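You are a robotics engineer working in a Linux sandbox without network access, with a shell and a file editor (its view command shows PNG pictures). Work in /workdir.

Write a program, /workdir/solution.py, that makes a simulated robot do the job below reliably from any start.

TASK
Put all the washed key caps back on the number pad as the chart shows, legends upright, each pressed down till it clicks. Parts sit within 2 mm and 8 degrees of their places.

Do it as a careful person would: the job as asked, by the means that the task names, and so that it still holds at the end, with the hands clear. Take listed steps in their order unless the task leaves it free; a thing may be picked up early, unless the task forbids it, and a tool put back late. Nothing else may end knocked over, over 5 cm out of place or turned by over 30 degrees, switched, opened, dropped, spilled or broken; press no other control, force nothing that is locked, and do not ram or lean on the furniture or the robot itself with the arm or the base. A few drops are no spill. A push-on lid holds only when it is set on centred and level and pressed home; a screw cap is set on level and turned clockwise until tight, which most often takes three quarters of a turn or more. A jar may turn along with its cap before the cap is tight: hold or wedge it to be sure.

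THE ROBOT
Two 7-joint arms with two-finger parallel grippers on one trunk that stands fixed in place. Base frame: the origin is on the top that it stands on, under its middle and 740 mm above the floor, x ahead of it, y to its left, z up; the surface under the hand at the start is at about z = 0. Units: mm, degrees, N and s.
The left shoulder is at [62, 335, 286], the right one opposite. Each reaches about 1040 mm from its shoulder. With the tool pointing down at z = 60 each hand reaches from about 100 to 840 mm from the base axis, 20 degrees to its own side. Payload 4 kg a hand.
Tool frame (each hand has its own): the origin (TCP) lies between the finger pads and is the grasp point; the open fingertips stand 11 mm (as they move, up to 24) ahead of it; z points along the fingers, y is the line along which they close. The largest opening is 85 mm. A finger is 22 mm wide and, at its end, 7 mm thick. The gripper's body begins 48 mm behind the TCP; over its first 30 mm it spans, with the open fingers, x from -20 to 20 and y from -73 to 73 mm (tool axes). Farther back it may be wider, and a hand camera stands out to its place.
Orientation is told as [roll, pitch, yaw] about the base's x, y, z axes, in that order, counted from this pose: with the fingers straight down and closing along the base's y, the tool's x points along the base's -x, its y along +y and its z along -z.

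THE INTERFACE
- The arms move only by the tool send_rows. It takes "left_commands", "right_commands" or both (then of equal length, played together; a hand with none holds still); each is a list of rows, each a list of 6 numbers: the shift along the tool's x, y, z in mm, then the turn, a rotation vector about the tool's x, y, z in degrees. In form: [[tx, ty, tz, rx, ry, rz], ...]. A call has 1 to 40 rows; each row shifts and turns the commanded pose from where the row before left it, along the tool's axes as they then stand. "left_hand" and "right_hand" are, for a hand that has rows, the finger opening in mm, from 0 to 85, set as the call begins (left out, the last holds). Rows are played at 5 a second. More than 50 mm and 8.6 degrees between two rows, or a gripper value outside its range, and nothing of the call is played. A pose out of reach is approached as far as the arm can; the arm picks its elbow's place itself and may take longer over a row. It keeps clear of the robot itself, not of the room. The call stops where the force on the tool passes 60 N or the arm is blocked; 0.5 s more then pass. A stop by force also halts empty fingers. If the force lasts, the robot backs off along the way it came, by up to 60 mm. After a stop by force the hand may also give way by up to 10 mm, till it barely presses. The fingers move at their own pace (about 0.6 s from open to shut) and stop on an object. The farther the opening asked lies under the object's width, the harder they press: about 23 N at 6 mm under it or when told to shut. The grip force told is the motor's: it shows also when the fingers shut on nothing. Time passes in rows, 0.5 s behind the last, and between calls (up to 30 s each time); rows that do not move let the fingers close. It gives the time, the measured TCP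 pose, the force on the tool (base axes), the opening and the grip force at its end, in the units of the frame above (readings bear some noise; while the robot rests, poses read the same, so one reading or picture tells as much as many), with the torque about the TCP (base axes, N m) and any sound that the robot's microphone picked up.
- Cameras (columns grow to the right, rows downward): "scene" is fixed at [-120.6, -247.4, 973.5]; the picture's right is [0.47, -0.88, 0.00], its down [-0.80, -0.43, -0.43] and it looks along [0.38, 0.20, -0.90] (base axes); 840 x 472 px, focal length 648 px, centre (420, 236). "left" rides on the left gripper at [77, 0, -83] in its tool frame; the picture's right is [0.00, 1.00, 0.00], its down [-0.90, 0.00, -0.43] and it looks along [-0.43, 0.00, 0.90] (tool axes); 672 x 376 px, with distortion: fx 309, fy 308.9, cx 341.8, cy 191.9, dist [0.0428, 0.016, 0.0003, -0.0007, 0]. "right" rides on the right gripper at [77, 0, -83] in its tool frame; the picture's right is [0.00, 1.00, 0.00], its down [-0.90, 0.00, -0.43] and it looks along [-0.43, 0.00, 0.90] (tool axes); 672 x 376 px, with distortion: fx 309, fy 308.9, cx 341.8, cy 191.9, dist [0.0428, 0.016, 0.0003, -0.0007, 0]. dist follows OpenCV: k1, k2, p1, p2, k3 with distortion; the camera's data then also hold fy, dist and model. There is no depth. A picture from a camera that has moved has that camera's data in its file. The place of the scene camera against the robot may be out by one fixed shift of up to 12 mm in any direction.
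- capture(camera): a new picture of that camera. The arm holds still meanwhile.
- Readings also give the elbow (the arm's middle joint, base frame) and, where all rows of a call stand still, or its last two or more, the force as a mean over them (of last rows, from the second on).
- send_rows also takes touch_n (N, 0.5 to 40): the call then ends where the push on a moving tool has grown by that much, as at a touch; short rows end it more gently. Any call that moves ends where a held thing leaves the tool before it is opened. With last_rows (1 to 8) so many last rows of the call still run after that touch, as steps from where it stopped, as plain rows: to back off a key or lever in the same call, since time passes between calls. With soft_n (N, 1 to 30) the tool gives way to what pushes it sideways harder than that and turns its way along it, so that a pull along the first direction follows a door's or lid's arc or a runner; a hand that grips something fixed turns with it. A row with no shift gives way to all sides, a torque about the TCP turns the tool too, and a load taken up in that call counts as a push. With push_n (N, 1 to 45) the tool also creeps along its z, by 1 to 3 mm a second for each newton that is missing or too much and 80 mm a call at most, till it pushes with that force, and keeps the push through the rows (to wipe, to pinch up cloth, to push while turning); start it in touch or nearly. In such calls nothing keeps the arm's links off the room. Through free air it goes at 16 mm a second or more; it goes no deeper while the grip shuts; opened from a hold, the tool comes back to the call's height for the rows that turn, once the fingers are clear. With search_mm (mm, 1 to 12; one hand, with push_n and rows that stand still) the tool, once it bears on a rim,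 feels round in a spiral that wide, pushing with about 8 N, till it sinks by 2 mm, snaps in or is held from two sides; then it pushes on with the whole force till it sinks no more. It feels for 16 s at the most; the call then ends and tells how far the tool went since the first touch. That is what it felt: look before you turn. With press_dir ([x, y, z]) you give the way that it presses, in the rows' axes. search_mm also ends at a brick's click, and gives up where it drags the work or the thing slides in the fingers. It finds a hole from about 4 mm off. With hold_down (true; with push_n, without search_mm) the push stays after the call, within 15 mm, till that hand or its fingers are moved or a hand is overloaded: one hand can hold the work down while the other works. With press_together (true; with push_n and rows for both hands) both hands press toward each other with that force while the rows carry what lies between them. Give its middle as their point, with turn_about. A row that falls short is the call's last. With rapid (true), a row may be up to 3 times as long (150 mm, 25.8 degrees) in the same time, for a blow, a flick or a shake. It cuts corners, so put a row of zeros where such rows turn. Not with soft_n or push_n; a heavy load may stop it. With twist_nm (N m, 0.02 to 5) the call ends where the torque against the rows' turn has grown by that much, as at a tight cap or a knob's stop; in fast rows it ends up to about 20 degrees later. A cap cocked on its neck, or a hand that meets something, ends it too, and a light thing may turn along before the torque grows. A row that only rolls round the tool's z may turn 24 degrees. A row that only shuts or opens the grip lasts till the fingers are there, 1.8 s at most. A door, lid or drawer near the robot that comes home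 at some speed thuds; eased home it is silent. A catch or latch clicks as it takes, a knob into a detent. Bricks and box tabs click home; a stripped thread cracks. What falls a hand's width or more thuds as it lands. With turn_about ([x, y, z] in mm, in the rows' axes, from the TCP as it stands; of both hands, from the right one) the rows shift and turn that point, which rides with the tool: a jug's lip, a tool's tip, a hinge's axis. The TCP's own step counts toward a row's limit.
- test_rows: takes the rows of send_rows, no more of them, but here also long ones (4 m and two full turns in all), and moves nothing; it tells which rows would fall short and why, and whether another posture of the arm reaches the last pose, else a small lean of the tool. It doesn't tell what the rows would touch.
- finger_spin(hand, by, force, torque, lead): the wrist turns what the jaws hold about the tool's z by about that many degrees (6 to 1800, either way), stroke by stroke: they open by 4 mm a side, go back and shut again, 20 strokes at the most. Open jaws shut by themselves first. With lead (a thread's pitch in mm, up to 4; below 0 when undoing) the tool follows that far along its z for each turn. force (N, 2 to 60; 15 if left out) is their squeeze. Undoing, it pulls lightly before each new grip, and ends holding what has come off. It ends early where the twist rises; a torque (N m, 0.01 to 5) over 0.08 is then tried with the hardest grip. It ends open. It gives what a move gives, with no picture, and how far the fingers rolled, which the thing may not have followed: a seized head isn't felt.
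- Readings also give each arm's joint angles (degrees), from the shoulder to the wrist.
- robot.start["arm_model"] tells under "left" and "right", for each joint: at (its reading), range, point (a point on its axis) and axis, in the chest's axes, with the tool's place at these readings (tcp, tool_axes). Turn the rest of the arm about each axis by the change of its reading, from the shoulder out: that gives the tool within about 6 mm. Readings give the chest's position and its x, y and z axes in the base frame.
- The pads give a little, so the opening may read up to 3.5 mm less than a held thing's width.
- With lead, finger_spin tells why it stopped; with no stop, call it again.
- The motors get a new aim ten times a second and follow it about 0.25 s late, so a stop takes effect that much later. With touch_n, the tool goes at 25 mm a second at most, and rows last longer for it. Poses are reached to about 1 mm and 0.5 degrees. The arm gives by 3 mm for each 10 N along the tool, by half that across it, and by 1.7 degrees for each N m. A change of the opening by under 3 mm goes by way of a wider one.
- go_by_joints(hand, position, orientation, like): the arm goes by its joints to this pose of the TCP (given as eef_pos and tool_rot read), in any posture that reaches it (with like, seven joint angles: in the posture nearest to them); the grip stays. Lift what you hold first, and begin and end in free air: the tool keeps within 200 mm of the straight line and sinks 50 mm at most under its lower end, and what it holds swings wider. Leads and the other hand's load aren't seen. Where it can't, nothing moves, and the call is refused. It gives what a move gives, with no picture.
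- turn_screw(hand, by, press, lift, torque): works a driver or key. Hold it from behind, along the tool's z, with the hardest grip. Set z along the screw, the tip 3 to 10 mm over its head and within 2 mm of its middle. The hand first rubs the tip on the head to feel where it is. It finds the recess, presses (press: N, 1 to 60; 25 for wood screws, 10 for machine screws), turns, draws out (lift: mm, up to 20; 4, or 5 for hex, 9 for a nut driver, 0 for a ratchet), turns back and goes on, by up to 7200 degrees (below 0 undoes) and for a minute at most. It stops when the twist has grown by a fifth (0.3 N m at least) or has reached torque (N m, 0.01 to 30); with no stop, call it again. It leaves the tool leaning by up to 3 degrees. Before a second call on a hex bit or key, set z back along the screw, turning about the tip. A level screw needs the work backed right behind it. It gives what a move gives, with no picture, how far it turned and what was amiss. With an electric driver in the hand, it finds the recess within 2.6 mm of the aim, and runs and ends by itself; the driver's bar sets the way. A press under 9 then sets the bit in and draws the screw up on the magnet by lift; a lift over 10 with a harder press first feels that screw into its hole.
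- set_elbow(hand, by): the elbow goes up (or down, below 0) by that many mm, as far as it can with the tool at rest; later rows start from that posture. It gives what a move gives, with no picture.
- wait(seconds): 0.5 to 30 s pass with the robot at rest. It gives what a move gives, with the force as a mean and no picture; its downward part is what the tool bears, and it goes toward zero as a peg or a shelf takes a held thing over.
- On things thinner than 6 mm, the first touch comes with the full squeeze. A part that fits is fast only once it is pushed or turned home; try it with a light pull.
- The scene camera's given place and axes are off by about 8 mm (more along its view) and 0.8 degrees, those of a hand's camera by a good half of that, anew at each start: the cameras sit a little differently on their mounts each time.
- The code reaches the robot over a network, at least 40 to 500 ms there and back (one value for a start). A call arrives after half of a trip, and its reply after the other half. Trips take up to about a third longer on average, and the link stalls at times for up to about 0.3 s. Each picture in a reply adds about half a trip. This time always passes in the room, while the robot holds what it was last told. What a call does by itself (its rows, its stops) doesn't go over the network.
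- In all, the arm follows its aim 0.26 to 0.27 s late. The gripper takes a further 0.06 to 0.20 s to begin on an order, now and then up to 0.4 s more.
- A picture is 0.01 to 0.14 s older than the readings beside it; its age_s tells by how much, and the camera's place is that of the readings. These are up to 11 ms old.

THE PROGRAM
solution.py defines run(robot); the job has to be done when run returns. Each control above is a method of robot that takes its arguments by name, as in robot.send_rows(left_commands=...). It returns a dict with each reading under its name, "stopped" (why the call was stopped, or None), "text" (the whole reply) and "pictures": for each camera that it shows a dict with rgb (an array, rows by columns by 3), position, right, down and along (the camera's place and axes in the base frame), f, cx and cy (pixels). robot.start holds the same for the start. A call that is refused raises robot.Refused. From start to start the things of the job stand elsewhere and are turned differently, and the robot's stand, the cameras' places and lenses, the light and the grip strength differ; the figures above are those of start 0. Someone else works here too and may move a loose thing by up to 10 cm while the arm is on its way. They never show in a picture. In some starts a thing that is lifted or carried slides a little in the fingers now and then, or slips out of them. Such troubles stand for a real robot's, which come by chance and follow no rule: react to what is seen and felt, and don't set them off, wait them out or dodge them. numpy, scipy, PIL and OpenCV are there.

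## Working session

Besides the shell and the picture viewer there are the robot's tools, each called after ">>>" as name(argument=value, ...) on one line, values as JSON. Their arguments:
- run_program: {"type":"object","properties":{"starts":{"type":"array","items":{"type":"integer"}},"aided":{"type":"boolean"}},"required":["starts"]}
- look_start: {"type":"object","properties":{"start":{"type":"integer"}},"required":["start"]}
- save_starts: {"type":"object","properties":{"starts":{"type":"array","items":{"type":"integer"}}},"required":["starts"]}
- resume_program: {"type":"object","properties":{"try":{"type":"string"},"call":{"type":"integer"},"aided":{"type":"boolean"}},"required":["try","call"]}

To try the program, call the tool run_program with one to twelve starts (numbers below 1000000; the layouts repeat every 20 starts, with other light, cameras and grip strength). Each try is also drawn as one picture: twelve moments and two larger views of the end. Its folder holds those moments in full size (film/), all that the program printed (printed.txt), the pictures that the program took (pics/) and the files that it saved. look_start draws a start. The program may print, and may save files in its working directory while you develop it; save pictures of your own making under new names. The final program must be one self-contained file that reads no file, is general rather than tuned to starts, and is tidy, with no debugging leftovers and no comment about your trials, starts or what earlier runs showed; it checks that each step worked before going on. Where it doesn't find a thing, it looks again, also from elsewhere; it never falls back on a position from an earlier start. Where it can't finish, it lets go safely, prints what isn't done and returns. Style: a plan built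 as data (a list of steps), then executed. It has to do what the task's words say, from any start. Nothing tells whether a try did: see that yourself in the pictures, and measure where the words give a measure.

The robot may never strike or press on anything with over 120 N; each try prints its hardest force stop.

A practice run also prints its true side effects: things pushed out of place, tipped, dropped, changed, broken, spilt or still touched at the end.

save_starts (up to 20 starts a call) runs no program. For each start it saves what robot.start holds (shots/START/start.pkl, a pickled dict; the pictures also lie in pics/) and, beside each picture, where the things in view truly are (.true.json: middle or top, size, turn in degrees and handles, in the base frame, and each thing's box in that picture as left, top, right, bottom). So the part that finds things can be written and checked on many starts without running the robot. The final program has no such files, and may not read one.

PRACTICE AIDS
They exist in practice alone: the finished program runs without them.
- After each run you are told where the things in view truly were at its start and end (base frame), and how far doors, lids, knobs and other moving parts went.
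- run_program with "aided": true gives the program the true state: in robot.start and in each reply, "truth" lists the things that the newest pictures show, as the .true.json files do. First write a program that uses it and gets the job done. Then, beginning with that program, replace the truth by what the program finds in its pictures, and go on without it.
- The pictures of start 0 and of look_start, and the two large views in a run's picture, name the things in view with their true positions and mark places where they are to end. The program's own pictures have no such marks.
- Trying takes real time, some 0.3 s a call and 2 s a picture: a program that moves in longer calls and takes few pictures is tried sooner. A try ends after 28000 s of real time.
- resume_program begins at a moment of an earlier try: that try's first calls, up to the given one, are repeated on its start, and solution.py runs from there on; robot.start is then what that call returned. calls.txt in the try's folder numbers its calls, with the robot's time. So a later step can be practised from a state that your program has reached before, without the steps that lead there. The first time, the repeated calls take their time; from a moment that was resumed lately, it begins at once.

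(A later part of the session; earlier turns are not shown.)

```bash
cd /workdir; ls; wc -l parts/*; cat parts/80_job*
```

```text
__pycache__
build.sh
cal0.py
calx.pkl
core.py
devlib.py
e1.py
e2.py
e3.py
embed.py
ev.sh
fits.pkl
ld.py
mains
mktemplates.py
mont.py
parts
parts_old
pics
runs
shots
solution.py
st.py
start0
sub.py
t1.py
t10.py
t11.py
t12.py
t13.py
t14.py
t15.py
t16.py
t17.py
t18.py
t19.py
t2.py
t20.py
t21.py
t22.py
t3.py
t3.txt
t4.py
t5.py
t6.py
t7.py
t8.py
t9.py
templates.pkl
v
vers
   20 parts/00_head.py
   21 parts/05_keys.py
  123 parts/10_geom.py
  159 parts/20_view.py
  367 parts/40_cap.py
  109 parts/50_table.py
  178 parts/55_pad.py
  231 parts/60_arm.py
  176 parts/70_room.py
   95 parts/75_grip.py
  492 parts/80_job.py
   44 parts/95_data.py
 2015 total


# ---------------------------------------------------------------- the job

# yaw towards the arm's own side, lean, and how far ahead of the TCP the pad lies
CALIBRATION_VIEWS = [(20, 0, 100), (20, 22, 75), (110, 0, 65), (110, 25, 80),
                     (200, 0, 65), (200, -20, 75), (265, 20, 75), (265, 0, 65)]
# where the stem is tried, along the tool's x and y, when it lands on the rim
NUDGES = [(0, 0), (0, 0), (1.1, 0), (-1.1, 0), (0, 1.1), (0, -1.1)]
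MOST_ROUNDS = 7


@dataclass(eq=False)
class Errand:
    """The work on one place where a cap may lie."""
    place: np.ndarray
    thorough: bool = False
    cap: Cap = None
    neighbours: list = field(default_factory=list)
    grip: Grip = None
    blocked: list = field(default_factory=list)     # tool poses in which the fingers didn't get the cap
    looks: int = 0


class Job:
    """The steps. Each raises Trouble if it didn't work, and may give further steps, to be taken next."""

    def __init__(self, robot):
        self.robot = robot
        self.arms = [Arm(robot, "left"), Arm(robot, "right")]
        self.active = None
        self.room = Room(self.arms)
        self.pad = Pad(pose(position=(330, 0, RIM_HEIGHT)))
        self.mats, self.spots = [], np.zeros((0, 3))
        self.errands, self.vain, self.survey_eyes = [], [], []
        self.progress = []      # how many caps were on at each survey

    # ---- getting about

    def park(self, arm):
        self.travel(arm, tool_down([320, arm.outward * 600, 330], arm.outward * 90))
        arm.note_spine()

    def use(self, arm):
        """Only one arm works at a time; the other waits at its parking place."""
        if self.active not in (None, arm):
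            self.park(self.active)
        self.active = arm

    def get_clear(self, arm):
        """Lifts the elbow, and the hand into free air, if they are below."""
        arm.raise_elbow()
        heights = np.arange(0, 150, 10)
        free = self.room.ease(arm, shifted(arm.aim, np.outer(heights, Z)), arm.gap) > -3
        if free.any() and not free[0]:
            arm.rise(heights[free.argmax()] + 3)

    def travel(self, arm, goal, opening=None):
        """Goes through free air. The fingers close before the way and open after it."""
        self.get_clear(arm)
        if opening is not None and opening < arm.opening:
            arm.grip(opening)
        for tool in self.room.route(arm, goal):
            arm.swing(tool)
        if opening is not None and opening > arm.opening:
            arm.grip(opening)

    def reach_cost(self, arm, place):
        far = np.linalg.norm(place[:2] - arm.kinematics.shoulder[:2])
        return 3 * (arm is not self.active) + max(far - 560, 0) / 50

    def able_arms(self):
        """The arms that can be sent to look: a loaded one, or else those with known cameras."""
        return [arm for arm in self.arms if arm.load] or [arm for arm in self.arms if arm.calibrated] or self.arms

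    def look_at(self, target, distance, others=(), facing=None):
        """A picture of the target, from another side than the other pictures and, if given, from that side."""
        options = []
        for arm in self.able_arms():
            tools, cost = self.room.viewpoints(arm, target, distance)
            sights = (tools @ arm.mount)[:, :3, 3] - target
            for view in others:
                cost += np.maximum(45 - angle_between(sights, view.eye - target), 0) / 5
            if facing is not None:
                cost += np.maximum(angle_between(sights, facing) - 30, 0) / 5
            cost += np.abs(arm.kinematics.solve(tools)[0] - arm.joints).max(1) / 120 + self.reach_cost(arm, target)
            options += [(value, arm, tool) for value, tool in zip(cost, tools)]
        for _, arm, tool in sorted(options, key=lambda option: option[0])[:8]:
            try:
                self.use(arm)
                self.travel(arm, tool, None if arm.load else 85)
                return arm.look()
            except Trouble as trouble:
                print(f"Trying another view: {trouble}.")
        raise Trouble("no camera gets a view")

    # ---- learning the table

    def draw_back(self):
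        """Takes both hands from wherever they start to their parking places."""
        for arm in self.arms:
            arm.rise(max(340 - arm.aim[2, 3], 0))
            arm.note_spine()
        for arm in sorted(self.arms, key=lambda arm: -arm.aim[1, 3] * arm.outward):
            self.park(arm)

    def pad_guesses(self):
        """Places where the pad may be, each looked for when it is asked for."""
        if any(arm.calibrated for arm in self.arms):
            yield self.pad.pose
        yield self.pad.spot(View(self.robot.capture(camera="scene")["pictures"]["scene"]), 280)[1]
        for aside in (0, 150, -150, 300, -300):
            yield self.pad.spot(self.look_at(self.pad.centre + aside * Y, 260), 280)[1]

    def find_pad(self):
        for guess in self.pad_guesses():
            pad = Pad(guess, self.pad.seated)
            try:
                close = self.look_at(pad.centre, 190)
            except Trouble:
                continue
            score, pad.pose = pad.spot(close, 70)
            if pad.track([close]) if self.active.calibrated else score > 0.3:
                self.pad = pad
                return
        raise Trouble("the pad is not to be found")

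    def feel_level(self, arm):
        """Touches the rims with the shut fingers, to learn how high the arm reads them."""
        self.use(arm)
        self.room.chart_line = self.pad.centre[0] + 110
        self.room.add_floor(box(self.pad.pose, (-150, -100, -1), (150, 60, 1)), 40)
        tool = tool_down(self.pad.centre + tip_ahead(0) * Z, arm.outward * 20)
        self.travel(arm, shifted(tool, LOOK_HEIGHT * Z), 0)
        error = arm.lower(shifted(tool, -8 * Z), 14, 1, force=2.5) - 8
        arm.rise(LOOK_HEIGHT + 20, opening=85)
        if abs(error) > 7:
            raise Trouble("the fingers don't meet the pad where it was seen")
        arm.set_level(error)

    def calibrate(self, arm):
        """Finds the hand camera's true place from pictures of the pad taken all round it."""
        self.use(arm)
        views = []
        for yaw, lean, ahead in CALIBRATION_VIEWS:
            spin = turn(Z, arm.outward * yaw) @ TOOL_DOWN @ turn(Y, -lean)
            tools = pose(spin, self.pad.centre - np.array([(10, 0, ahead + more) for more in (0, 20, 40)]) @ spin.T)
            for tool in tools[self.room.ease(arm, tools, 85) > 0][:1]:
                self.travel(arm, tool, 85)
                views.append(arm.look())
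        if len(views) < 4:
            raise Trouble(f"the {arm.side} camera gets too few views of the pad")
        self.pad.pose, arm.correction, arm.glow = calibrate_camera(views, self.pad)
        arm.calibrated = True

    def overview(self):
        """Pictures of all the table from above; later ones take in more of it, from other places."""
        more = 40 * min(len(self.progress), 3)
        cells = grid(np.arange(50 - more / 2, 531 + more / 2, 40), np.arange(-420 - more, 421 + more, 40), (0,))
        cells = cells + self.pad.centre[1] * Y
        stops = self.room.overview(self.able_arms(), cells, self.survey_eyes, 14 + more // 20)
        views = []
        while stops:
            costs = [1000 * (arm is not self.active) + np.abs(arm.kinematics.solve(tool[None])[0] - arm.joints)[0] @ [3, 2, 0, 2, 1, 1, 0.5]
                     for arm, tool in stops]
            arm, tool = stops.pop(int(np.argmin(costs)))
            try:
                self.use(arm)
                self.travel(arm, tool, 85)
                views.append(arm.look().behind(thing.corners() for thing in self.room.stand))
            except Trouble as trouble:
                print(f"Leaving out a view: {trouble}.")
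        if len(views) < 6:
            raise Trouble("the cameras get too few views of the table")
        self.survey_eyes += [view.eye for view in views]
        return views

    def survey(self):
        """Maps the table, and plans an errand to every place where a cap may lie; those left over get a second turn."""
        views = self.overview()
        self.mats, self.spots = find_mats(views)
        known = self.room.floor & bool(self.progress)
        self.room.set_floor(without_specks(known | find_floor(views, [self.pad.body(), *self.mats])))
        places = find_blobs(views, self.pad.body())
        free = standing_free(self.room.floor, places)
        tried = np.array([sum(np.linalg.norm(place - other) < 12 for other in self.vain) for place in places])
        doubt = 2 * (free < 0.5) + (free < 0.85) + tried
        order = np.lexsort((np.where(doubt, 0, -self.active.outward * places[:, 1]), doubt))
        self.errands = [Errand(places[i], thorough=bool(self.progress)) for i in order
                        if doubt[i] <= len(self.progress) and free[i] > 0.15]
        self.progress.append(len(self.pad.seated))
        return [(self.examine, errand) for errand in self.errands] * 2 + [(self.check_pad,), (self.go_on,)]

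    # ---- one cap

    def surfaces(self, place):
        """The heights on which a cap may rest near the place."""
        mat = min([mat.aside(place) for mat in self.mats], default=np.inf)
        pad = self.pad.body().aside(place)
        out = [0] * bool(min(mat, pad) > -12)
        out += [MAT_HEIGHT, MAT_HEIGHT - SKIRT - CAP_TOP] * bool(mat < 20)
        return out + [RIM_HEIGHT - 7, RIM_HEIGHT - 2.5, RIM_HEIGHT, RIM_HEIGHT + SEATED + CAP_TOP] * bool(pad < 10)

    def missing_shapes(self):
        """The shapes of the loose caps. Till its legend is read, a tall cap counts as a wide one that is turned."""
        return [SHAPES[name] for name in sorted({KEYS[name].shape.replace("tall", "wide") for name in self.pad.free})]

    def best_loose(self, guesses):
        """The likeliest of the guesses that isn't a seated cap."""
        loose = [cap for cap in guesses if cap.name not in self.pad.seated
                 and all(self.pad.cap(name).box().distance(cap.centre) > 0 for name in self.pad.seated)]
        return max(loose, key=lambda cap: cap.score, default=Cap(SHAPES["square"], np.eye(4)))

    def identify(self, errand):
        """Looks at the errand's place from up to four sides, till a cap is plain. Also gives the pictures."""
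        place, surfaces, shapes = errand.place, self.surfaces(errand.place), self.missing_shapes()
        views, facing = [self.look_at(place, 150)], None
        for count in (2, 3, 4):
            views.append(self.look_at(place, 150, views, facing))
            cap = self.best_loose(cap_guesses(views, place, shapes, surfaces))
            if count == 3 and not cap.name and cap.share < 0.58 and (errand.thorough or cap.score > 4):
                guesses = leaning_guesses(views, [*place[:2], np.mean(surfaces) + 11], shapes)
                cap = max(cap, self.best_loose(guesses), key=lambda guess: guess.score + 1.5 * (guess is cap))
            if (cap.name and cap.sure) or cap.score < (count - 3 if errand.thorough else count):
                break
            if cap.likely:
                place, facing = cap.centre, cap.pose[:3, 2] if tilt_of(cap.pose) < 120 else None
        return settled(cap, surfaces), views

    def neighbours(self, errand, views):
        """The caps that the pictures show close to the errand's own."""
        own, found = errand.cap.box(), []
        for place in [other.place for other in self.errands if other is not errand and 8 < own.distance(other.place) < 45]:
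            guesses = cap_guesses(views, place, self.missing_shapes(), self.surfaces(place))
            found.append(self.best_loose([guess for guess in guesses if own.distance(guess.centre) > 4]))
        return [cap for cap in found if cap.likely]

    def examine(self, errand):
        """Finds the cap at the errand's place and its neighbours, and plans what to do with it."""
        errand.looks += 1
        if errand not in self.errands or errand.looks > 9 or not self.pad.free:
            return None
        cap, views = self.identify(errand)
        if not cap.sure or not (cap.name or standing_free(self.room.floor, cap.centre) > 0.5):
            self.vain.append(errand.place)
            self.errands.remove(errand)
            return None
        errand.cap, errand.place = cap, cap.centre
        if cap.name and self.pad.bears(cap):
            return [(self.reach_seat, errand), (self.press, errand)]
        self.room.add_floor(cap.box(), 18)
        errand.neighbours = self.neighbours(errand, views)
        errand.grip = self.choose_grip(errand)
        if errand.grip is None:
            print(f"There is no room yet to grip the cap {cap.name or 'at hand'}.")
            return None
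        if errand.grip.straight:
            return [(self.pick, errand), (self.insert, errand), (self.press, errand)]
        return [(self.pick, errand), (self.lay, errand), (self.examine, errand)]

    def clutter(self, errand):
        """Boxes for all low things but the errand's own cap."""
        places = [other.place for other in self.errands if errand.cap.box().distance(other.place) >= 45]
        return [*self.pad.boxes(), *self.mats, *(cap.box() for cap in errand.neighbours),
                *(box(pose(position=place), (-14, -14, -13), (14, 14, 6)) for place in places)]

    def choose_grip(self, errand):
        """The best grip, if any; one that suits the seat if it can be, and clear of furniture however high."""
        cap, boxes = errand.cap, self.clutter(errand)

        def cost(grip):
            tool = cap.pose @ grip.hold
            again = sum(turn_between(tool, other) < 25 for other in errand.blocked)
            spin = np.abs(grip.arm.kinematics.solve(tool[None])[0] - grip.arm.joints).max()
            return grip.cost + self.reach_cost(grip.arm, cap.centre) + spin / 200 + 6 * again

        for furniture, straight in itertools.product((FURNITURE, 55, 25), (True, False)):
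            if not straight or (cap.name and len(errand.blocked) < 3):
                grips = list(find_grips(self.room, self.pad, cap, straight, boxes, furniture))
                if grips:
                    return min(grips, key=cost)
        return None

    def pick(self, errand):
        grip, arm = errand.grip, errand.grip.arm
        self.use(arm)
        tool = errand.cap.pose @ grip.hold
        self.travel(arm, shifted(tool, grip.hover * Z), grip.opening)
        if grip.hover > LOOK_HEIGHT and arm.sink(grip.hover - LOOK_HEIGHT, 3, 5):
            errand.blocked.append(tool)
            raise Trouble("the hand met something on its way down")
        errand.cap = cap = find_again(arm.look(), errand.cap, tool[:3, 2])
        tool = cap.pose @ grip.hold
        if arm.lower(tool, 10, 2) > 1.5:
            errand.blocked.append(tool)
            raise Trouble("the fingers met something on their way down")
        arm.grip(0)
        width = 2 * np.abs(grip.hold[:2, 1]) @ cap.shape.half
        if not -4.5 < arm.gap - width < 1.5:
            arm.grip(grip.opening)
            errand.blocked.append(tool)
            raise Trouble("the fingers didn't close on the cap")
        held = cap.moved(inverse(arm.tool))
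        arm.load = held.moved(pose(position=-held.centre[1] * Y))
        self.errands = [other for other in self.errands if other is errand or cap.box().distance(other.place) > 8]
        arm.rise(grip.hover)
        self.check_hold(arm)

    def check_hold(self, arm):
        if not arm.holding:
            raise Trouble("the cap slipped out of the fingers")

    def see_load(self, arm):
        """Measures how the cap sits in the fingers; gives the picture."""
        view = arm.look()
        self.check_hold(arm)
        between_pads = view.uncovered().behind(apply(arm.tool, finger_pads(arm.gap)))
        arm.load = find_in_hand(between_pads, arm.tool, arm.load.moved(arm.tool)).moved(inverse(arm.tool))
        return view.behind([arm.load.moved(arm.tool).corners(1.2)])

    def lay(self, errand):
        """Lays the held cap on a mat, as upright as the hold allows."""
        arm, opening = errand.grip.arm, errand.grip.opening
        boxes = self.clutter(errand)
        others = [errand.cap.centre] + [other.place for other in self.errands if other is not errand]
        spots = self.free_spots(others)
        for tool, hover in itertools.islice(find_layings(self.room, arm, spots, opening, boxes), 10):
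            try:
                self.travel(arm, shifted(tool, hover * Z))
                break
            except Trouble:
                self.check_hold(arm)
        else:
            raise Trouble("there is no place to lay the cap")
        self.check_hold(arm)
        arm.lower(shifted(tool, -4 * Z), 14, 1.2, force=2.5)
        self.check_hold(arm)
        errand.place, errand.blocked = arm.load.moved(arm.tool).centre, []
        self.let_go(arm, opening)
        arm.rise(hover)

    def free_spots(self, taken):
        """The places on the mats that are good to lay a cap on, the best first."""
        inside = np.array([-min(mat.aside(spot) for mat in self.mats) for spot in self.spots])
        apart = np.linalg.norm(self.spots[:, None, :2] - np.array(taken)[:, :2], axis=-1).min(1)
        return self.spots[np.argsort(-np.minimum(inside, 40) - np.minimum(apart, 60))[:8]]

    def let_go(self, arm, opening):
        arm.grip(opening)
        arm.load = None

    def hover_over_seat(self, arm):
        """Holds the cap over its seat; gives a picture from there."""
        self.travel(arm, over_seat(self.pad, arm.load, SEAT_HOVER))
        return self.see_load(arm)

    def insert(self, errand):
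        """Sets the held cap's stem into its seat, as deep as the caps beside it let the fingers go, and lets go."""
        arm = errand.grip.arm
        view = self.hover_over_seat(arm)
        for nudge in NUDGES:
            if not self.pad.track([view]):
                self.find_pad()
                self.hover_over_seat(arm)
            tool = over_seat(self.pad, arm.load) @ pose(position=[*nudge, 0])
            spare = apply(tool, finger_points(arm.gap))[:, 2].min() - (self.pad.centre[2] + SEATED + CAP_TOP)
            if lean_of(tool) > 15 or (spare < LEAST_DEPTH and self.pad.seated):
                raise Trouble("the cap sits badly in the fingers")
            depth = np.clip(spare + 0.3, 3, 5)
            reached = depth - arm.lower(shifted(tool, -depth * Z), depth + 4, 1)
            self.check_hold(arm)
            if reached > LEAST_DEPTH:
                self.let_go(arm, arm.gap + 4.5)
                errand.place = self.pad.cap(errand.cap.name).centre
                arm.rise(14)
                return
            if -3 < reached < -0.8:     # the stem met the rim early, so the cap has slid down the fingers
                arm.load = arm.load.moved(pose(position=-reached * Z))
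            arm.move(shifted(tool, SEAT_HOVER * Z))
            view = self.see_load(arm)
        raise Trouble("the stem doesn't go into its seat")

    def reach_seat(self, errand):
        """Takes the empty hand over a cap that lies in its own seat already."""
        arm = self.active
        place = self.pad.cap(errand.cap.name).centre + (CAP_TOP + tip_ahead(0) + 40) * Z
        tools = tool_down(place, np.arange(0, 360, 90) + yaw_of(self.pad.pose))
        self.travel(arm, tools[self.room.ease(arm, tools, 0).argmax()], 0)

    def press(self, errand):
        """Presses the cap with the shut fingers till it clicks, or is felt to be home."""
        arm, name = self.active, errand.cap.name
        level = turned_towards(arm.aim, arm.aim[:3, 2], -Z, arm.aim[:3, 3])
        tool = pose(level[:3, :3], self.pad.cap(name).centre + (CAP_TOP + tip_ahead(0)) * Z)
        arm.move(shifted(tool, 11 * Z), opening=0)
        home = False
        if arm.sink(15, 3, 1.5) and arm.tool[2, 3] - tool[2, 3] < 5:
            for force in (14, 22):
                home = home or arm.clicked or (arm.sink(4 + force / 2, force, 1) and arm.clicked)
            home = home or -2 < arm.tool[2, 3] - tool[2, 3] < 0.6
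        arm.move(shifted(tool, 45 * Z))
        if not home:
            raise Trouble(f"the cap {name} doesn't click")
        self.pad.seated.append(name)
        self.errands.remove(errand)
        print(f"{name} is on.")

    # ---- checking and recovering

    def check_pad(self):
        """Looks the pad over, and plans errands to the seats that don't look as they should."""
        views = []
        for _ in range(2):
            views.append(self.look_at(self.pad.centre + 8 * Z, 165, views))
            if not self.pad.track(views[-1:]):
                self.find_pad()
                views = [self.active.look()]
        amiss = [name for name, right in self.pad.check(views).items() if not right]
        errands = [Errand(self.pad.cap(name, 8).centre, thorough=True) for name in amiss]
        for name in amiss:
            print(f"The seat of {name} doesn't look right.")
        self.pad.seated = [name for name in self.pad.seated if name not in amiss]
        self.errands += errands
        return [(self.examine, errand) for errand in errands]

    def go_on(self):
        """Ends a round: plans another while caps are missing and there is hope."""
        stuck = self.progress[-3:].count(len(self.pad.seated)) == 3
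        return [(self.survey,)] if self.pad.free and not stuck and len(self.progress) < MOST_ROUNDS else None

    def recover(self, action, errand):
        """The steps that follow when one of an errand's steps has failed."""
        arm = self.active
        again = [(self.examine, errand)] if errand.looks < 5 else []
        if arm.load and arm.holding:
            way_out = {self.lay: (self.put_back, errand), self.put_back: (self.set_down,)}.get(action, (self.lay, errand))
            return [way_out, *again]
        if arm.load:
            arm.load = None
            return [(self.check_pad,), *again]
        return again

    def put_back(self, errand):
        """Puts the held cap back where it was taken from."""
        arm, grip = errand.grip.arm, errand.grip
        tool = errand.cap.pose @ grip.hold
        self.travel(arm, shifted(tool, grip.hover * Z))
        arm.lower(tool, 14, 1.2, force=2.5)
        self.let_go(arm, grip.opening)
        arm.rise(grip.hover)

    def set_down(self):
        """Lets go of whatever is still held, on what lies below."""
        for arm in self.arms:
            if arm.holding:
                arm.sink(arm.tip_height, 2.5, 3)
                self.let_go(arm, arm.gap + 9)

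    def withdraw(self):
        """Takes the working hand away from the pad."""
        self.use(None)


def execute(job, plan):
    """Takes the steps in turn. A failed step of an errand ends that errand; any other is tried again."""
    plan, failures = deque(plan), 0
    while plan:
        action, *subjects = step = plan.popleft()
        try:
            further = action(*subjects) or []
        except Trouble as trouble:
            print(f"Trouble in the step {action.__name__}: {trouble}.")
            if subjects and isinstance(subjects[0], Errand):
                while plan and subjects[0] in plan[0]:
                    plan.popleft()
                further = job.recover(action, subjects[0])
            else:
                failures += 1
                if failures > 5:
                    return
                further = [step]
        plan.extendleft(reversed(further))


def run(robot):
    job = Job(robot)
    plan = [(job.draw_back,), (job.find_pad,)]
    plan += [(action, arm) for arm in job.arms for action in (job.feel_level, job.calibrate)]
    plan += [(job.survey,)]
    execute(job, plan)
    execute(job, [(job.set_down,), (job.withdraw,)])
    print("Not on the pad: " + ", ".join(job.pad.free) if job.pad.free else "All caps are on the pad.")
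```

```bash
cd /workdir; cat parts/00_head* parts/05_keys* parts/10_geom* parts/60_arm* parts/70_room*
```

```text
"""Put the washed key caps back on the number pad.

Units are mm, degrees and N. Poses are 4 x 4 matrices, in the base frame unless
their name says otherwise. A cap's frame has its origin in the middle of its
bounding box, x to the right of the legend, y up the legend and z out of its top.
"""
import base64
import copy
import heapq
import itertools
import zlib
from collections import deque
from dataclasses import dataclass, field, replace
from functools import cache, cached_property

import cv2
import numpy as np
from scipy.optimize import least_squares
from scipy.spatial.transform import Rotation


# ---------------------------------------------------------------- the chart

@dataclass(frozen=True)
class Key:
    column: float
    row: float          # counted from the back, where the green lamp is
    colour: str = "cream"
    shape: str = "square"


PITCH = 19.05
KEYS = {
    "Num Lock": Key(0, 0, "grey"), "/": Key(1, 0, "grey"),
    "*": Key(2, 0, "grey"), "Back": Key(3, 0, "grey"),
    "7": Key(0, 1), "8": Key(1, 1), "9": Key(2, 1), "-": Key(3, 1, "grey"),
    "4": Key(0, 2), "5": Key(1, 2), "6": Key(2, 2), "+": Key(3, 2, "grey"),
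    "1": Key(0, 3), "2": Key(1, 3), "3": Key(2, 3), "Enter": Key(3, 3.5, "blue", "tall"),
    "0": Key(0.5, 4, shape="wide"), "Del": Key(2, 4),
}


# ---------------------------------------------------------------- geometry

X, Y, Z = np.eye(3)
TOOL_DOWN = np.diag([-1.0, 1.0, -1.0])


class Trouble(Exception):
    """A step did not work out; the caller may look again and retry."""


def unit(v):
    return v / np.maximum(np.linalg.norm(v, axis=-1, keepdims=True), 1e-9)


def turn(axis, degrees):
    """Rotation matrices about one axis, for one angle or an array of them."""
    return Rotation.from_rotvec(np.multiply.outer(degrees, axis), degrees=True).as_matrix()


def pose(rotation=np.eye(3), position=(0, 0, 0)):
    rotation, position = np.asarray(rotation), np.asarray(position)
    out = np.zeros(np.broadcast_shapes(rotation.shape[:-2], position.shape[:-1]) + (4, 4))
    out[..., :3, :3], out[..., :3, 3], out[..., 3, 3] = rotation, position, 1
    return out


def twist(six):
    """The pose made by a shift and a rotation vector."""
    six = np.asarray(six, float)
    return pose(Rotation.from_rotvec(six[..., 3:], degrees=True).as_matrix(), six[..., :3])


def untwist(T):
    spin = Rotation.from_matrix(T[..., :3, :3]).as_rotvec(degrees=True)
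    return np.concatenate([T[..., :3, 3], spin], -1)


def inverse(T):
    return np.linalg.inv(T)


def apply(T, points):
    return points @ np.swapaxes(T[..., :3, :3], -1, -2) + T[..., None, :3, 3]


def shifted(T, by):
    return pose(position=by) @ T


def angle_between(a, b):
    return np.degrees(np.arccos(np.clip(np.sum(unit(a) * unit(b), -1), -1, 1)))


def tilt_of(T):
    return angle_between(T[..., :3, 2], Z)


def yaw_of(T):
    return np.degrees(np.arctan2(T[1, 0], T[0, 0]))


def turn_between(a, b):
    return np.linalg.norm(untwist(inverse(a) @ b)[..., 3:], axis=-1)


def grid(*axes):
    """Every combination of the given values, one a row."""
    return np.stack(np.meshgrid(*axes, indexing="ij"), -1).reshape(-1, len(axes)).astype(float)


def tool_down(position, yaw):
    return pose(turn(Z, yaw) @ TOOL_DOWN, position)


def lean_of(tools):
    return 180 - tilt_of(tools)


def turned_towards(T, direction, goal, pivot, most=180):
    """The pose turned about the pivot, so that the direction comes nearer to the goal by so many degrees."""
    spin = turn(unit(np.cross(direction, goal)), min(angle_between(direction, goal), most))
    return pose(spin, pivot - spin @ pivot) @ T


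@dataclass
class Box:
    pose: np.ndarray
    half: np.ndarray

    def local(self, points):
        return (points - self.pose[:3, 3]) @ self.pose[:3, :3]

    def distance(self, points):
        beyond = np.abs(self.local(points)) - self.half
        return np.linalg.norm(np.maximum(beyond, 0), axis=-1) + np.minimum(beyond.max(-1), 0)

    def aside(self, points):
        """The distance seen from above, for a level box."""
        return (np.abs(self.local(points)) - self.half)[..., :2].max(-1)

    def corners(self):
        return apply(self.pose, grid((-1, 1), (-1, 1), (-1, 1)) * self.half)


def box(frame, low, high):
    low, high = np.array(low, float), np.array(high, float)
    return Box(frame @ pose(position=(low + high) / 2), (high - low) / 2)


@dataclass
class Post:
    """An upright cylinder that stands on the table."""
    centre: np.ndarray
    radius: float
    top: float

    def distance(self, points):
        return np.maximum(np.linalg.norm(points[..., :2] - self.centre, axis=-1) - self.radius, points[..., 2] - self.top)

    def corners(self):
        ring = turn(Z, np.arange(0, 360, 30)) @ (self.radius * X) + [*self.centre, 0]
        return np.vstack([ring, ring + self.top * Z])


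# ---------------------------------------------------------------- the arms

class Kinematics:
    """An arm's joint angles for a tool pose, with the elbow as high as it goes."""

    def __init__(self, model, chest):
        points, axes = np.array(model["point"]), np.array(model["axis"])
        tool = pose(np.array(model["tool_axes"]).T, model["tcp"])
        for i, reading in enumerate(model["at"]):
            back = turn(unit(axes[i]), -reading)
            back = pose(back, points[i] - back @ points[i])
            points[i + 1:], axes[i + 1:] = apply(back, points[i + 1:]), axes[i + 1:] @ back[:3, :3].T
            tool = back @ tool
        self.signs = np.sign(axes.sum(1))
        self.shoulder = np.array([*points[0, :2], points[1, 2]]) + chest
        self.outward = np.sign(self.shoulder[1])
        self.upper, self.fore, self.hand = np.diff([*points[[1, 3, 5], 2], tool[2, 3]])
        self.tool_at_zero = tool[:3, :3]

    def solve(self, tools):
        """Joint angles, and the margin in degrees to an awkward posture."""
        wrist = tools[:, :3, 3] - self.hand * tools[:, :3, 2]
        line = wrist - self.shoulder
        span = np.linalg.norm(line, axis=1)
        a, b = self.upper, self.fore
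        cos_bend = (span ** 2 - a * a - b * b) / (2 * a * b)
        bend = np.degrees(np.arccos(np.clip(cos_bend, -1, 1)))
        lead = np.degrees(np.arccos(np.clip((span ** 2 + a * a - b * b) / (2 * a * span), -1, 1)))
        heading = np.degrees(np.arctan2(line[:, 1], line[:, 0]))
        lean = angle_between(line, Z) - lead
        forearm = turn(Z, heading) @ turn(Y, lean + bend)
        rest = forearm.transpose(0, 2, 1) @ tools[:, :3, :3] @ self.tool_at_zero.T
        roll = np.degrees(np.arctan2(rest[:, 1, 2], rest[:, 0, 2]))
        nod = angle_between(rest[:, :, 2], Z)
        spin = np.degrees(np.arctan2(rest[:, 2, 1], -rest[:, 2, 0]))
        joints = np.column_stack([heading, lean, 0 * lean, bend, roll, nod, spin]) * self.signs
        margin = np.min([143.5 - bend, bend - 15, lean, nod - 6, 112 - nod, 125 - np.abs(roll),
                         168 - np.abs(spin), 130 - np.abs(heading - 20 * self.outward)], 0)
        return joints, margin

    def place(self, joints):
        """Tool poses, elbows and wrists for rows of joint angles."""
        turns = [turn(axis, angles) for axis, angles in zip((Z, Y, Z, Y, Z, Y, Z), (joints * self.signs).T)]
        frames = list(itertools.accumulate(turns, np.matmul))
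        elbow = self.shoulder + self.upper * frames[1][:, :, 2]
        wrist = elbow + self.fore * frames[3][:, :, 2]
        return pose(frames[6] @ self.tool_at_zero, wrist + self.hand * frames[6][:, :, 2]), elbow, wrist


def tip_ahead(gap):
    """How far the fingertips stand ahead of the TCP."""
    return np.interp(gap, (0, 16, 30, 50, 85), (24.0, 24.2, 23.6, 21.1, 11.0))


def finger_points(gap):
    """Points on the last 30 mm of both fingers, in the tool's frame."""
    ends = grid(np.linspace(-11, 11, 7), (0, 3.5, 7), (0,))
    sides = grid((-11, -4, 4, 11), (0, 7), (-5, -10, -16, -23, -30))
    backs = grid((-8, 0, 8), (13,), (-8, -16, -26))
    one = np.vstack([ends, sides, backs]) + [0, gap / 2, tip_ahead(gap)]
    return np.vstack([one, one * [1, -1, 1]])


def finger_pads(gap):
    """The corners of both finger pads, and of the strips that they dent, in the tool's frame."""
    one = grid((-11, 11), (gap / 2 - 0.6, gap / 2 + 8), (0, tip_ahead(gap)))
    return np.array([one, one * [1, -1, 1]])


def finger_hulls(gap):
    """The corners of two hulls that hold the fingers, in the tool's frame."""
    half = gap / 2
    one = np.vstack([grid((-12, 12), (half - 0.5, half + 9), (tip_ahead(gap) + 1,)),
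                     grid((-20, 20), (max(half - 12, 0), half + 38), (-32,))])
    return np.array([one, one * [1, -1, 1]])


def hand_balls(gap):
    """Balls (x, y, z, radius) that hold the knuckles, the camera and the wrist, in the tool's frame."""
    half = gap / 2
    knuckles = [(0, half + 10, -22, 17), (0, half + 20, -32, 17), (0, min(half + 32, 58), -50, 19),
                (0, min(half + 42, 58), -70, 19), (0, 20, -75, 24)]
    body = [(0, 0, -125, 46), (-42, 0, -105, 24), (82, 0, -103, 24), (55, 0, -120, 14),
            (55, 22, -165, 32), (55, -22, -165, 32), (0, 0, -180, 48), (0, 0, -240, 50), (0, 0, -310, 58)]
    return np.vstack([knuckles, np.multiply(knuckles, [1, -1, 1, 1]), body]).astype(float)


def between(a, b, step=40.0):
    """Tool poses on the straight way from a (left out) to b, one for each row of a move."""
    way = untwist(inverse(a) @ b)
    count = int(max(np.linalg.norm(way[:3]) / step, np.linalg.norm(way[3:]) / 7.5)) + 1
    return a @ twist(np.linspace(0, way, count + 1)[1:])


class Arm:
    """One arm with its gripper and camera."""

    def __init__(self, robot, side):
        self.robot, self.side, self.reading = robot, side, robot.start
        self.kinematics = Kinematics(robot.start["arm_model"][side], robot.start["chest position"])
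        self.outward = self.kinematics.outward
        self.level = 0.0                # how much too high the tool's place reads
        self.correction, self.glow = np.eye(4), 0.0
        self.calibrated = False
        self.aim, self.opening = self.tool, round(self.gap)
        self.load = None                # the held cap, in the tool's frame
        self.trail = deque(maxlen=16)   # the poses from which it last swung
        self.mounts = [untwist(inverse(self.tool) @ View(robot.start["pictures"][side]).given)]
        self.note_spine()

    def read(self, name):
        return np.array(self.reading[f"{self.side}_{name}"], float)

    @property
    def tool(self):
        spin = Rotation.from_euler("xyz", self.read("tool_rot"), degrees=True).as_matrix()
        return pose(spin @ TOOL_DOWN, self.read("eef_pos") - self.level * Z)

    @property
    def mount(self):
        """The camera's pose in the tool's frame."""
        return twist(np.median(self.mounts, 0)) @ self.correction

    @property
    def gap(self):
        return float(self.read("finger_gap"))

    @property
    def joints(self):
        return self.read("joint angles")

    @property
    def holding(self):
        return self.opening == 0 and self.gap > 6

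    @property
    def clicked(self):
        return any(sound in str(self.reading.get("heard")) for sound in ("click", "snap"))

    @property
    def tip_height(self):
        return self.tool[2, 3] - tip_ahead(self.gap)

    def note_spine(self):
        """Notes points along the links and the hand, where the arm waits while the other works."""
        wrist = self.aim[:3, 3] - self.kinematics.hand * self.aim[:3, 2]
        joints = [self.kinematics.shoulder, self.read("elbow"), wrist, self.aim[:3, 3]]
        self.spine = np.vstack([np.linspace(a, b, 6) for a, b in itertools.pairwise(joints)])

    def set_level(self, error):
        self.level += error
        self.aim = shifted(self.aim, -error * Z)

    def look(self):
        """A picture from the hand's camera, with the fingers and what they hold covered."""
        picture = self.robot.capture(camera=self.side)["pictures"][self.side]
        view = View({**picture, "position": np.subtract(picture["position"], self.level * Z)}, self.correction, self.glow)
        self.mounts.append(untwist(inverse(self.tool) @ view.given))
        held = [self.load.moved(self.tool).corners(1.2)] if self.load else []
        return view.behind([*apply(self.tool, finger_hulls(self.gap)), *held])

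    def follow(self, tools, opening=None, **options):
        """Sends the tool through the poses; tells whether it got to the last one."""
        if opening is not None:
            self.opening = options[f"{self.side}_hand"] = float(opening)
        for first in range(0, len(tools), 40):
            part = np.array(tools[first:first + 40])
            rows = untwist(inverse(np.concatenate([[self.aim], part[:-1]])) @ part)
            self.reading = self.robot.send_rows(**{f"{self.side}_commands": rows.tolist()}, **options)
            if self.reading["stopped"] or "out of reach" in self.reading["text"]:
                self.aim = self.tool
                return False
            self.aim = part[-1]
        return True

    def move(self, *tools, **options):
        """Goes straight to each of the poses in turn."""
        way = [between(a, b) for a, b in itertools.pairwise([self.aim, *tools])]
        if not self.follow(np.concatenate(way), **options):
            raise Trouble(f"the {self.side} arm stopped on its way ({self.reading['stopped']})")

    def rise(self, by, **options):
        self.move(shifted(self.aim, by * Z), **options)

    def grip(self, opening):
        self.follow([self.aim] * 3, opening)

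    def feel(self, way, force):
        """Follows the poses till the push has grown by the force; tells whether it touched something."""
        touched = not self.follow(way, touch_n=force)
        if touched:
            self.aim = shifted(way[-1], (self.tool[2, 3] - way[-1][2, 3]) * Z)
        return touched

    def sink(self, by, force, step):
        """Feels its way down by so much, in rows of that step."""
        return self.feel(between(self.aim, shifted(self.aim, -by * Z), step), force)

    def lower(self, tool, last, step, force=3):
        """Feels its way straight down to the pose, slowly for the last mm; gives how far over it the tool stopped."""
        top, near = shifted(tool, (self.aim[2, 3] - tool[2, 3]) * Z), shifted(tool, last * Z)
        touched = self.feel([*between(self.aim, top), *between(top, near, 5), *between(near, tool, step)], force)
        if not touched and self.tool[2, 3] - tool[2, 3] > 0.6:
            self.sink(self.tool[2, 3] - tool[2, 3] - 0.2, force, step)
        return self.tool[2, 3] - tool[2, 3]

    def raise_elbow(self):
        """Takes the posture that the plans assume, if the arm has left it."""
        if abs(self.joints[2]) > 25:
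            self.reading = self.robot.set_elbow(hand=self.side, by=400)

    def swing(self, tool, halvings=3):
        """Goes by the joints to the pose, in the posture that the plans assume. A refused way is taken in parts."""
        self.trail.append(self.aim)
        joints = self.kinematics.solve(tool[None])[0][0]
        angles = Rotation.from_matrix(tool[:3, :3] @ TOOL_DOWN).as_euler("xyz", degrees=True)
        try:
            self.reading = self.robot.go_by_joints(hand=self.side, position=(tool[:3, 3] + self.level * Z).tolist(),
                                                   orientation=angles.tolist(), like=joints.tolist())
        except self.robot.Refused:
            if halvings:
                self.swing(self.kinematics.place((self.joints + joints)[None] / 2)[0][0], halvings - 1)
                self.swing(tool, halvings - 1)
            else:
                self.move(tool)
            return
        self.aim = self.tool if self.reading["stopped"] else tool
        if self.reading["stopped"]:
            raise Trouble(f"the {self.side} arm stopped on its way ({self.reading['stopped']})")


# ---------------------------------------------------------------- the room

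LOW_THINGS = 27     # no mat, loose cap or seated cap stands higher
FURNITURE = 100     # whatever else is on the table is taken to be this high,
CHART_LEVELS = np.arange(0, 290, 20)    # but for the charts, which lean back behind the pad
CHART_SLOPE = 1.43
LOOK_HEIGHT = 50    # how far over its grip the hand takes a last look


class Room:
    """What the hands must keep clear of."""

    def __init__(self, arms):
        self.arms = arms
        self.stand = [Post(np.zeros(2), 50, 72), box(np.eye(4), (-90, -24, 70), (79, 24, 98)),
                      box(np.eye(4), (-15, -25, 0), (35, 25, 900)),
                      *(Post(arm.kinematics.shoulder[:2], 55, 350) for arm in arms)]
        self.chart_line = 350.0
        self.set_floor(np.zeros(CELLS.shape[:2], bool))

    def set_floor(self, floor):
        """Takes the cells that are known to bear low things at most. A chart is what hides all the floor behind it."""
        self.floor = floor
        hidden = ~np.logical_or.accumulate(floor[::-1])[::-1] & (CELLS[..., 0] > self.chart_line)
        chart = cv2.dilate(np.cumsum(hidden, 0) * CELL * CHART_SLOPE, np.ones((1, 11))) * ~floor
        self.aside = np.dstack([depth_inside(floor), *(depth_inside(chart <= level) for level in CHART_LEVELS)])

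    def add_floor(self, thing, margin):
        patch = thing.distance(at_height(CELLS, thing.pose[2, 3])) < margin
        self.set_floor(without_specks(self.floor | patch))

    def distance(self, points, boxes=(), furniture=FURNITURE):
        """From the points to the furniture, the robot's own stand and the given boxes."""
        over = np.maximum(points[..., 2:] - [furniture, *(CHART_LEVELS + 25)], 0)
        out = np.hypot(cell_values(self.aside, points), over).min(-1)
        low, high = points.reshape(-1, 3).min(0), points.reshape(-1, 3).max(0)
        for thing in [*self.stand, *boxes]:
            corners = thing.corners()
            if np.all(corners.min(0) < high + 70) and np.all(corners.max(0) > low - 70):
                out = np.minimum(out, thing.distance(points))
        return out

    def in_sight(self, eyes, targets):
        """Whether the robot's stand leaves the lines of sight free."""
        free = True
        for share in np.linspace(0, 0.9, 10):
            points = eyes + share * (targets - eyes)
            free = free & np.all([thing.distance(points) > 8 for thing in self.stand], 0)
        return free

    def finger_room(self, tools, gap, boxes, furniture):
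        points = apply(tools, finger_points(gap))
        return np.minimum(self.distance(points, boxes, furniture), points[..., 2]).min(-1)

    def arm_room(self, arm, joints, gap, ground, boxes=(), furniture=FURNITURE):
        """The room that is left round the hand and the forearm."""
        tools, elbow, wrist = arm.kinematics.place(joints)
        balls = hand_balls(gap)
        forearm = wrist[:, None] + np.linspace(0.2, 1, 5)[:, None] * (elbow - wrist)[:, None]
        points = np.concatenate([apply(tools, balls[:, :3]), forearm], 1)
        room = np.minimum(self.distance(points, boxes, furniture), points[..., 2] - ground)
        for other in self.arms:
            if other is not arm:
                room = np.minimum(room, np.linalg.norm(points[:, :, None] - other.spine, axis=-1).min(-1) - 60)
        return (room - np.concatenate([balls[:, 3], [48] * 5])).min(1)

    def air(self, arm, joints, gap):
        """For postures on the way: above 0 where the hand and what it holds are clear of everything."""
        ends = grid((-14, 14), (-gap / 2 - 7, gap / 2 + 7), (tip_ahead(gap),))
        ends = np.vstack([ends, arm.load.corners()]) if arm.load else ends
        ends = apply(arm.kinematics.place(joints)[0], ends)
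        return np.min([self.arm_room(arm, joints, gap, LOW_THINGS) - 4, self.distance(ends).min(1) - 6,
                       ends[..., 2].min(1) - LOW_THINGS - (8 if arm.load else 18)], 0)

    def ease(self, arm, tools, gap):
        """For poses in free air: above 0 where the arm takes them readily."""
        joints, margin = arm.kinematics.solve(tools)
        able = margin > 0
        if able.any():
            margin[able] = np.minimum(margin[able], self.air(arm, joints[able], gap))
        return margin

    def descent(self, arm, tools, gap, boxes, furniture):
        """For poses low down: the room left on the way down to them, and how far above free air begins."""
        room = np.inf
        for height in (0, LOOK_HEIGHT / 2, LOOK_HEIGHT):
            joints, margin = arm.kinematics.solve(shifted(tools, height * Z))
            room = np.minimum(np.minimum(room, margin), self.arm_room(arm, joints, gap, 0, boxes, furniture))
        heights = LOOK_HEIGHT + np.array([0, 25, 55, 90])
        free = np.array([self.ease(arm, shifted(tools, height * Z), gap) > 0 for height in heights])
        return np.where(free.any(0), room, -1), heights[free.argmax(0)]

    def route(self, arm, goal):
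        """Tool poses that lead to the goal through free air, when the arm goes by its joints."""
        start, end = arm.joints, arm.kinematics.solve(goal[None])[0][0]
        ends = np.array([arm.aim[:3, 3], goal[:3, 3]])
        tight = self.air(arm, np.array([start, end]), arm.gap)

        def free(a, b):
            count = int(np.abs((b - a) * [2, 2, 2, 2, 1, 1, 0.6]).max() / 5) + 3
            joints = np.linspace(a, b, count)
            tcp = arm.kinematics.place(joints)[0][:, :3, 3]
            astray = np.linalg.norm(tcp - np.linspace(tcp[0], tcp[-1], count), axis=1).max()
            sinks = min(tcp[0, 2], tcp[-1, 2]) - tcp[:, 2].min()
            least = np.minimum(tight + 0.1 * np.linalg.norm(tcp[:, None] - ends, axis=-1), 0).min(1) - 2
            return astray < 170 and sinks < 40 and np.all(self.air(arm, joints, arm.gap) > least)

        if free(start, end):
            return [goal]
        tools = np.array([arm.aim, *self.stopovers(arm, goal), goal])
        joints = np.vstack([start, arm.kinematics.solve(tools[1:])[0]])
        lengths = np.linalg.norm((joints[:, None] - joints) * [2, 2, 2, 2, 1, 1, 0.6], axis=-1)
        costs = lengths + 40 + bool(arm.load) * np.maximum(tools[:, 2, 3] - 110, 0)
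        ways, reached, tries = [(0, 0, (0,))], set(), 0
        while ways and tries < 800:
            _, cost, way = heapq.heappop(ways)
            here = way[-1]
            tries += here not in reached
            if here in reached or (here and not free(joints[way[-2]], joints[here])):
                continue
            if here == len(tools) - 1:
                return tools[list(way[1:])]
            reached.add(here)
            for there, total in enumerate(cost + costs[here]):
                heapq.heappush(ways, (total + 1.3 * lengths[there, -1] + 40 * (there < len(tools) - 1), total, (*way, there)))
        raise Trouble(f"the {arm.side} arm finds no free way")

    def stopovers(self, arm, goal):
        """Tool poses by which a way to the goal may lead, among them those by which the arm came."""
        ends = np.array([arm.aim[:3, 3], goal[:3, 3]])
        places = np.vstack([grid((230, 300, 360), range(-440, 441, 110), (110, 200, 330)),
                            ends + 50 * Z, ends + 120 * Z, ends.mean(0) + 70 * Z])
        spins = [arm.aim[:3, :3], goal[:3, :3], *(turn(Z, np.arange(0, 360, 45)) @ TOOL_DOWN)]
        tools = np.concatenate([pose(np.array(spins), places[:, None]).reshape(-1, 4, 4), np.reshape(arm.trail, (-1, 4, 4))])
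        return tools[self.ease(arm, tools, arm.gap) > 1]

    def viewpoints(self, arm, target, distance):
        """Tool poses from which the hand's camera sees the target, and a cost for each."""
        yaw, lean, slant, far = grid(range(0, 360, 15), (-15, 0, 15, 30), (14, 26), (1, 1.25, 1.6)).T
        spin = turn(Z, yaw) @ TOOL_DOWN @ turn(Y, -lean)
        in_tool = arm.mount[:3, 3] + (distance * far)[:, None] * (turn(Y, -slant) @ Z)
        tools = pose(spin, target - np.einsum("nij,nj->ni", spin, in_tool))
        ease = self.ease(arm, tools, arm.gap if arm.load else 85)
        eyes = (tools @ arm.mount)[:, :3, 3]
        screened = self.distance(eyes + 0.7 * (target - eyes)) < 5
        good = (ease > 2) & self.in_sight(eyes, target)
        cost = np.abs(lean) / 15 + 8 * (far - 1) + np.abs(slant - 26) / 24 + np.maximum(12 - ease, 0) / 6 + 4 * screened
        return tools[good], cost[good]

    def overview(self, arms, cells, earlier, count):
        """Arms and tool poses that between them show each of the cells several times.

        The cameras keep away from the earlier places.
        """
        x, y, yaw, lean = grid(range(160, 461, 60), range(-560, 481, 65), range(0, 360, 30), (-15, 0, 15)).T
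        tools = pose(turn(Z, yaw) @ TOOL_DOWN @ turn(Y, -lean), np.column_stack([x, y, 175 + 0 * x]))
        options, cameras = [], []
        for arm in arms:
            easy = tools[(self.ease(arm, tools, 85) > 8) & (len(arms) == 1 or y * arm.outward > -150)]
            options += [(arm, tool) for tool in easy]
            cameras.append(easy @ arm.mount)
        cameras = np.concatenate(cameras)
        eyes = cameras[:, None, :3, 3]
        across, down, along = np.moveaxis(apply(inverse(cameras), cells), -1, 0)
        shows = (np.abs(across) < along) & (np.abs(down + 0.06 * along) < 0.5 * along)
        shows &= (angle_between(eyes - cells, Z) < 49) & self.in_sight(eyes, cells)
        fresh = np.all(np.linalg.norm(eyes - np.reshape(earlier, (-1, 3)), axis=-1) > 20, 1)
        worth, chosen = np.ones(len(cells)), []
        for _ in range(count):
            best = (shows @ worth * (0.5 + 0.5 * fresh)).argmax()
            chosen.append(options[best])
            worth[shows[best]] *= 0.45
            shows[np.linalg.norm(eyes - eyes[best], axis=-1)[:, 0] < 70] = False
        return chosen
```

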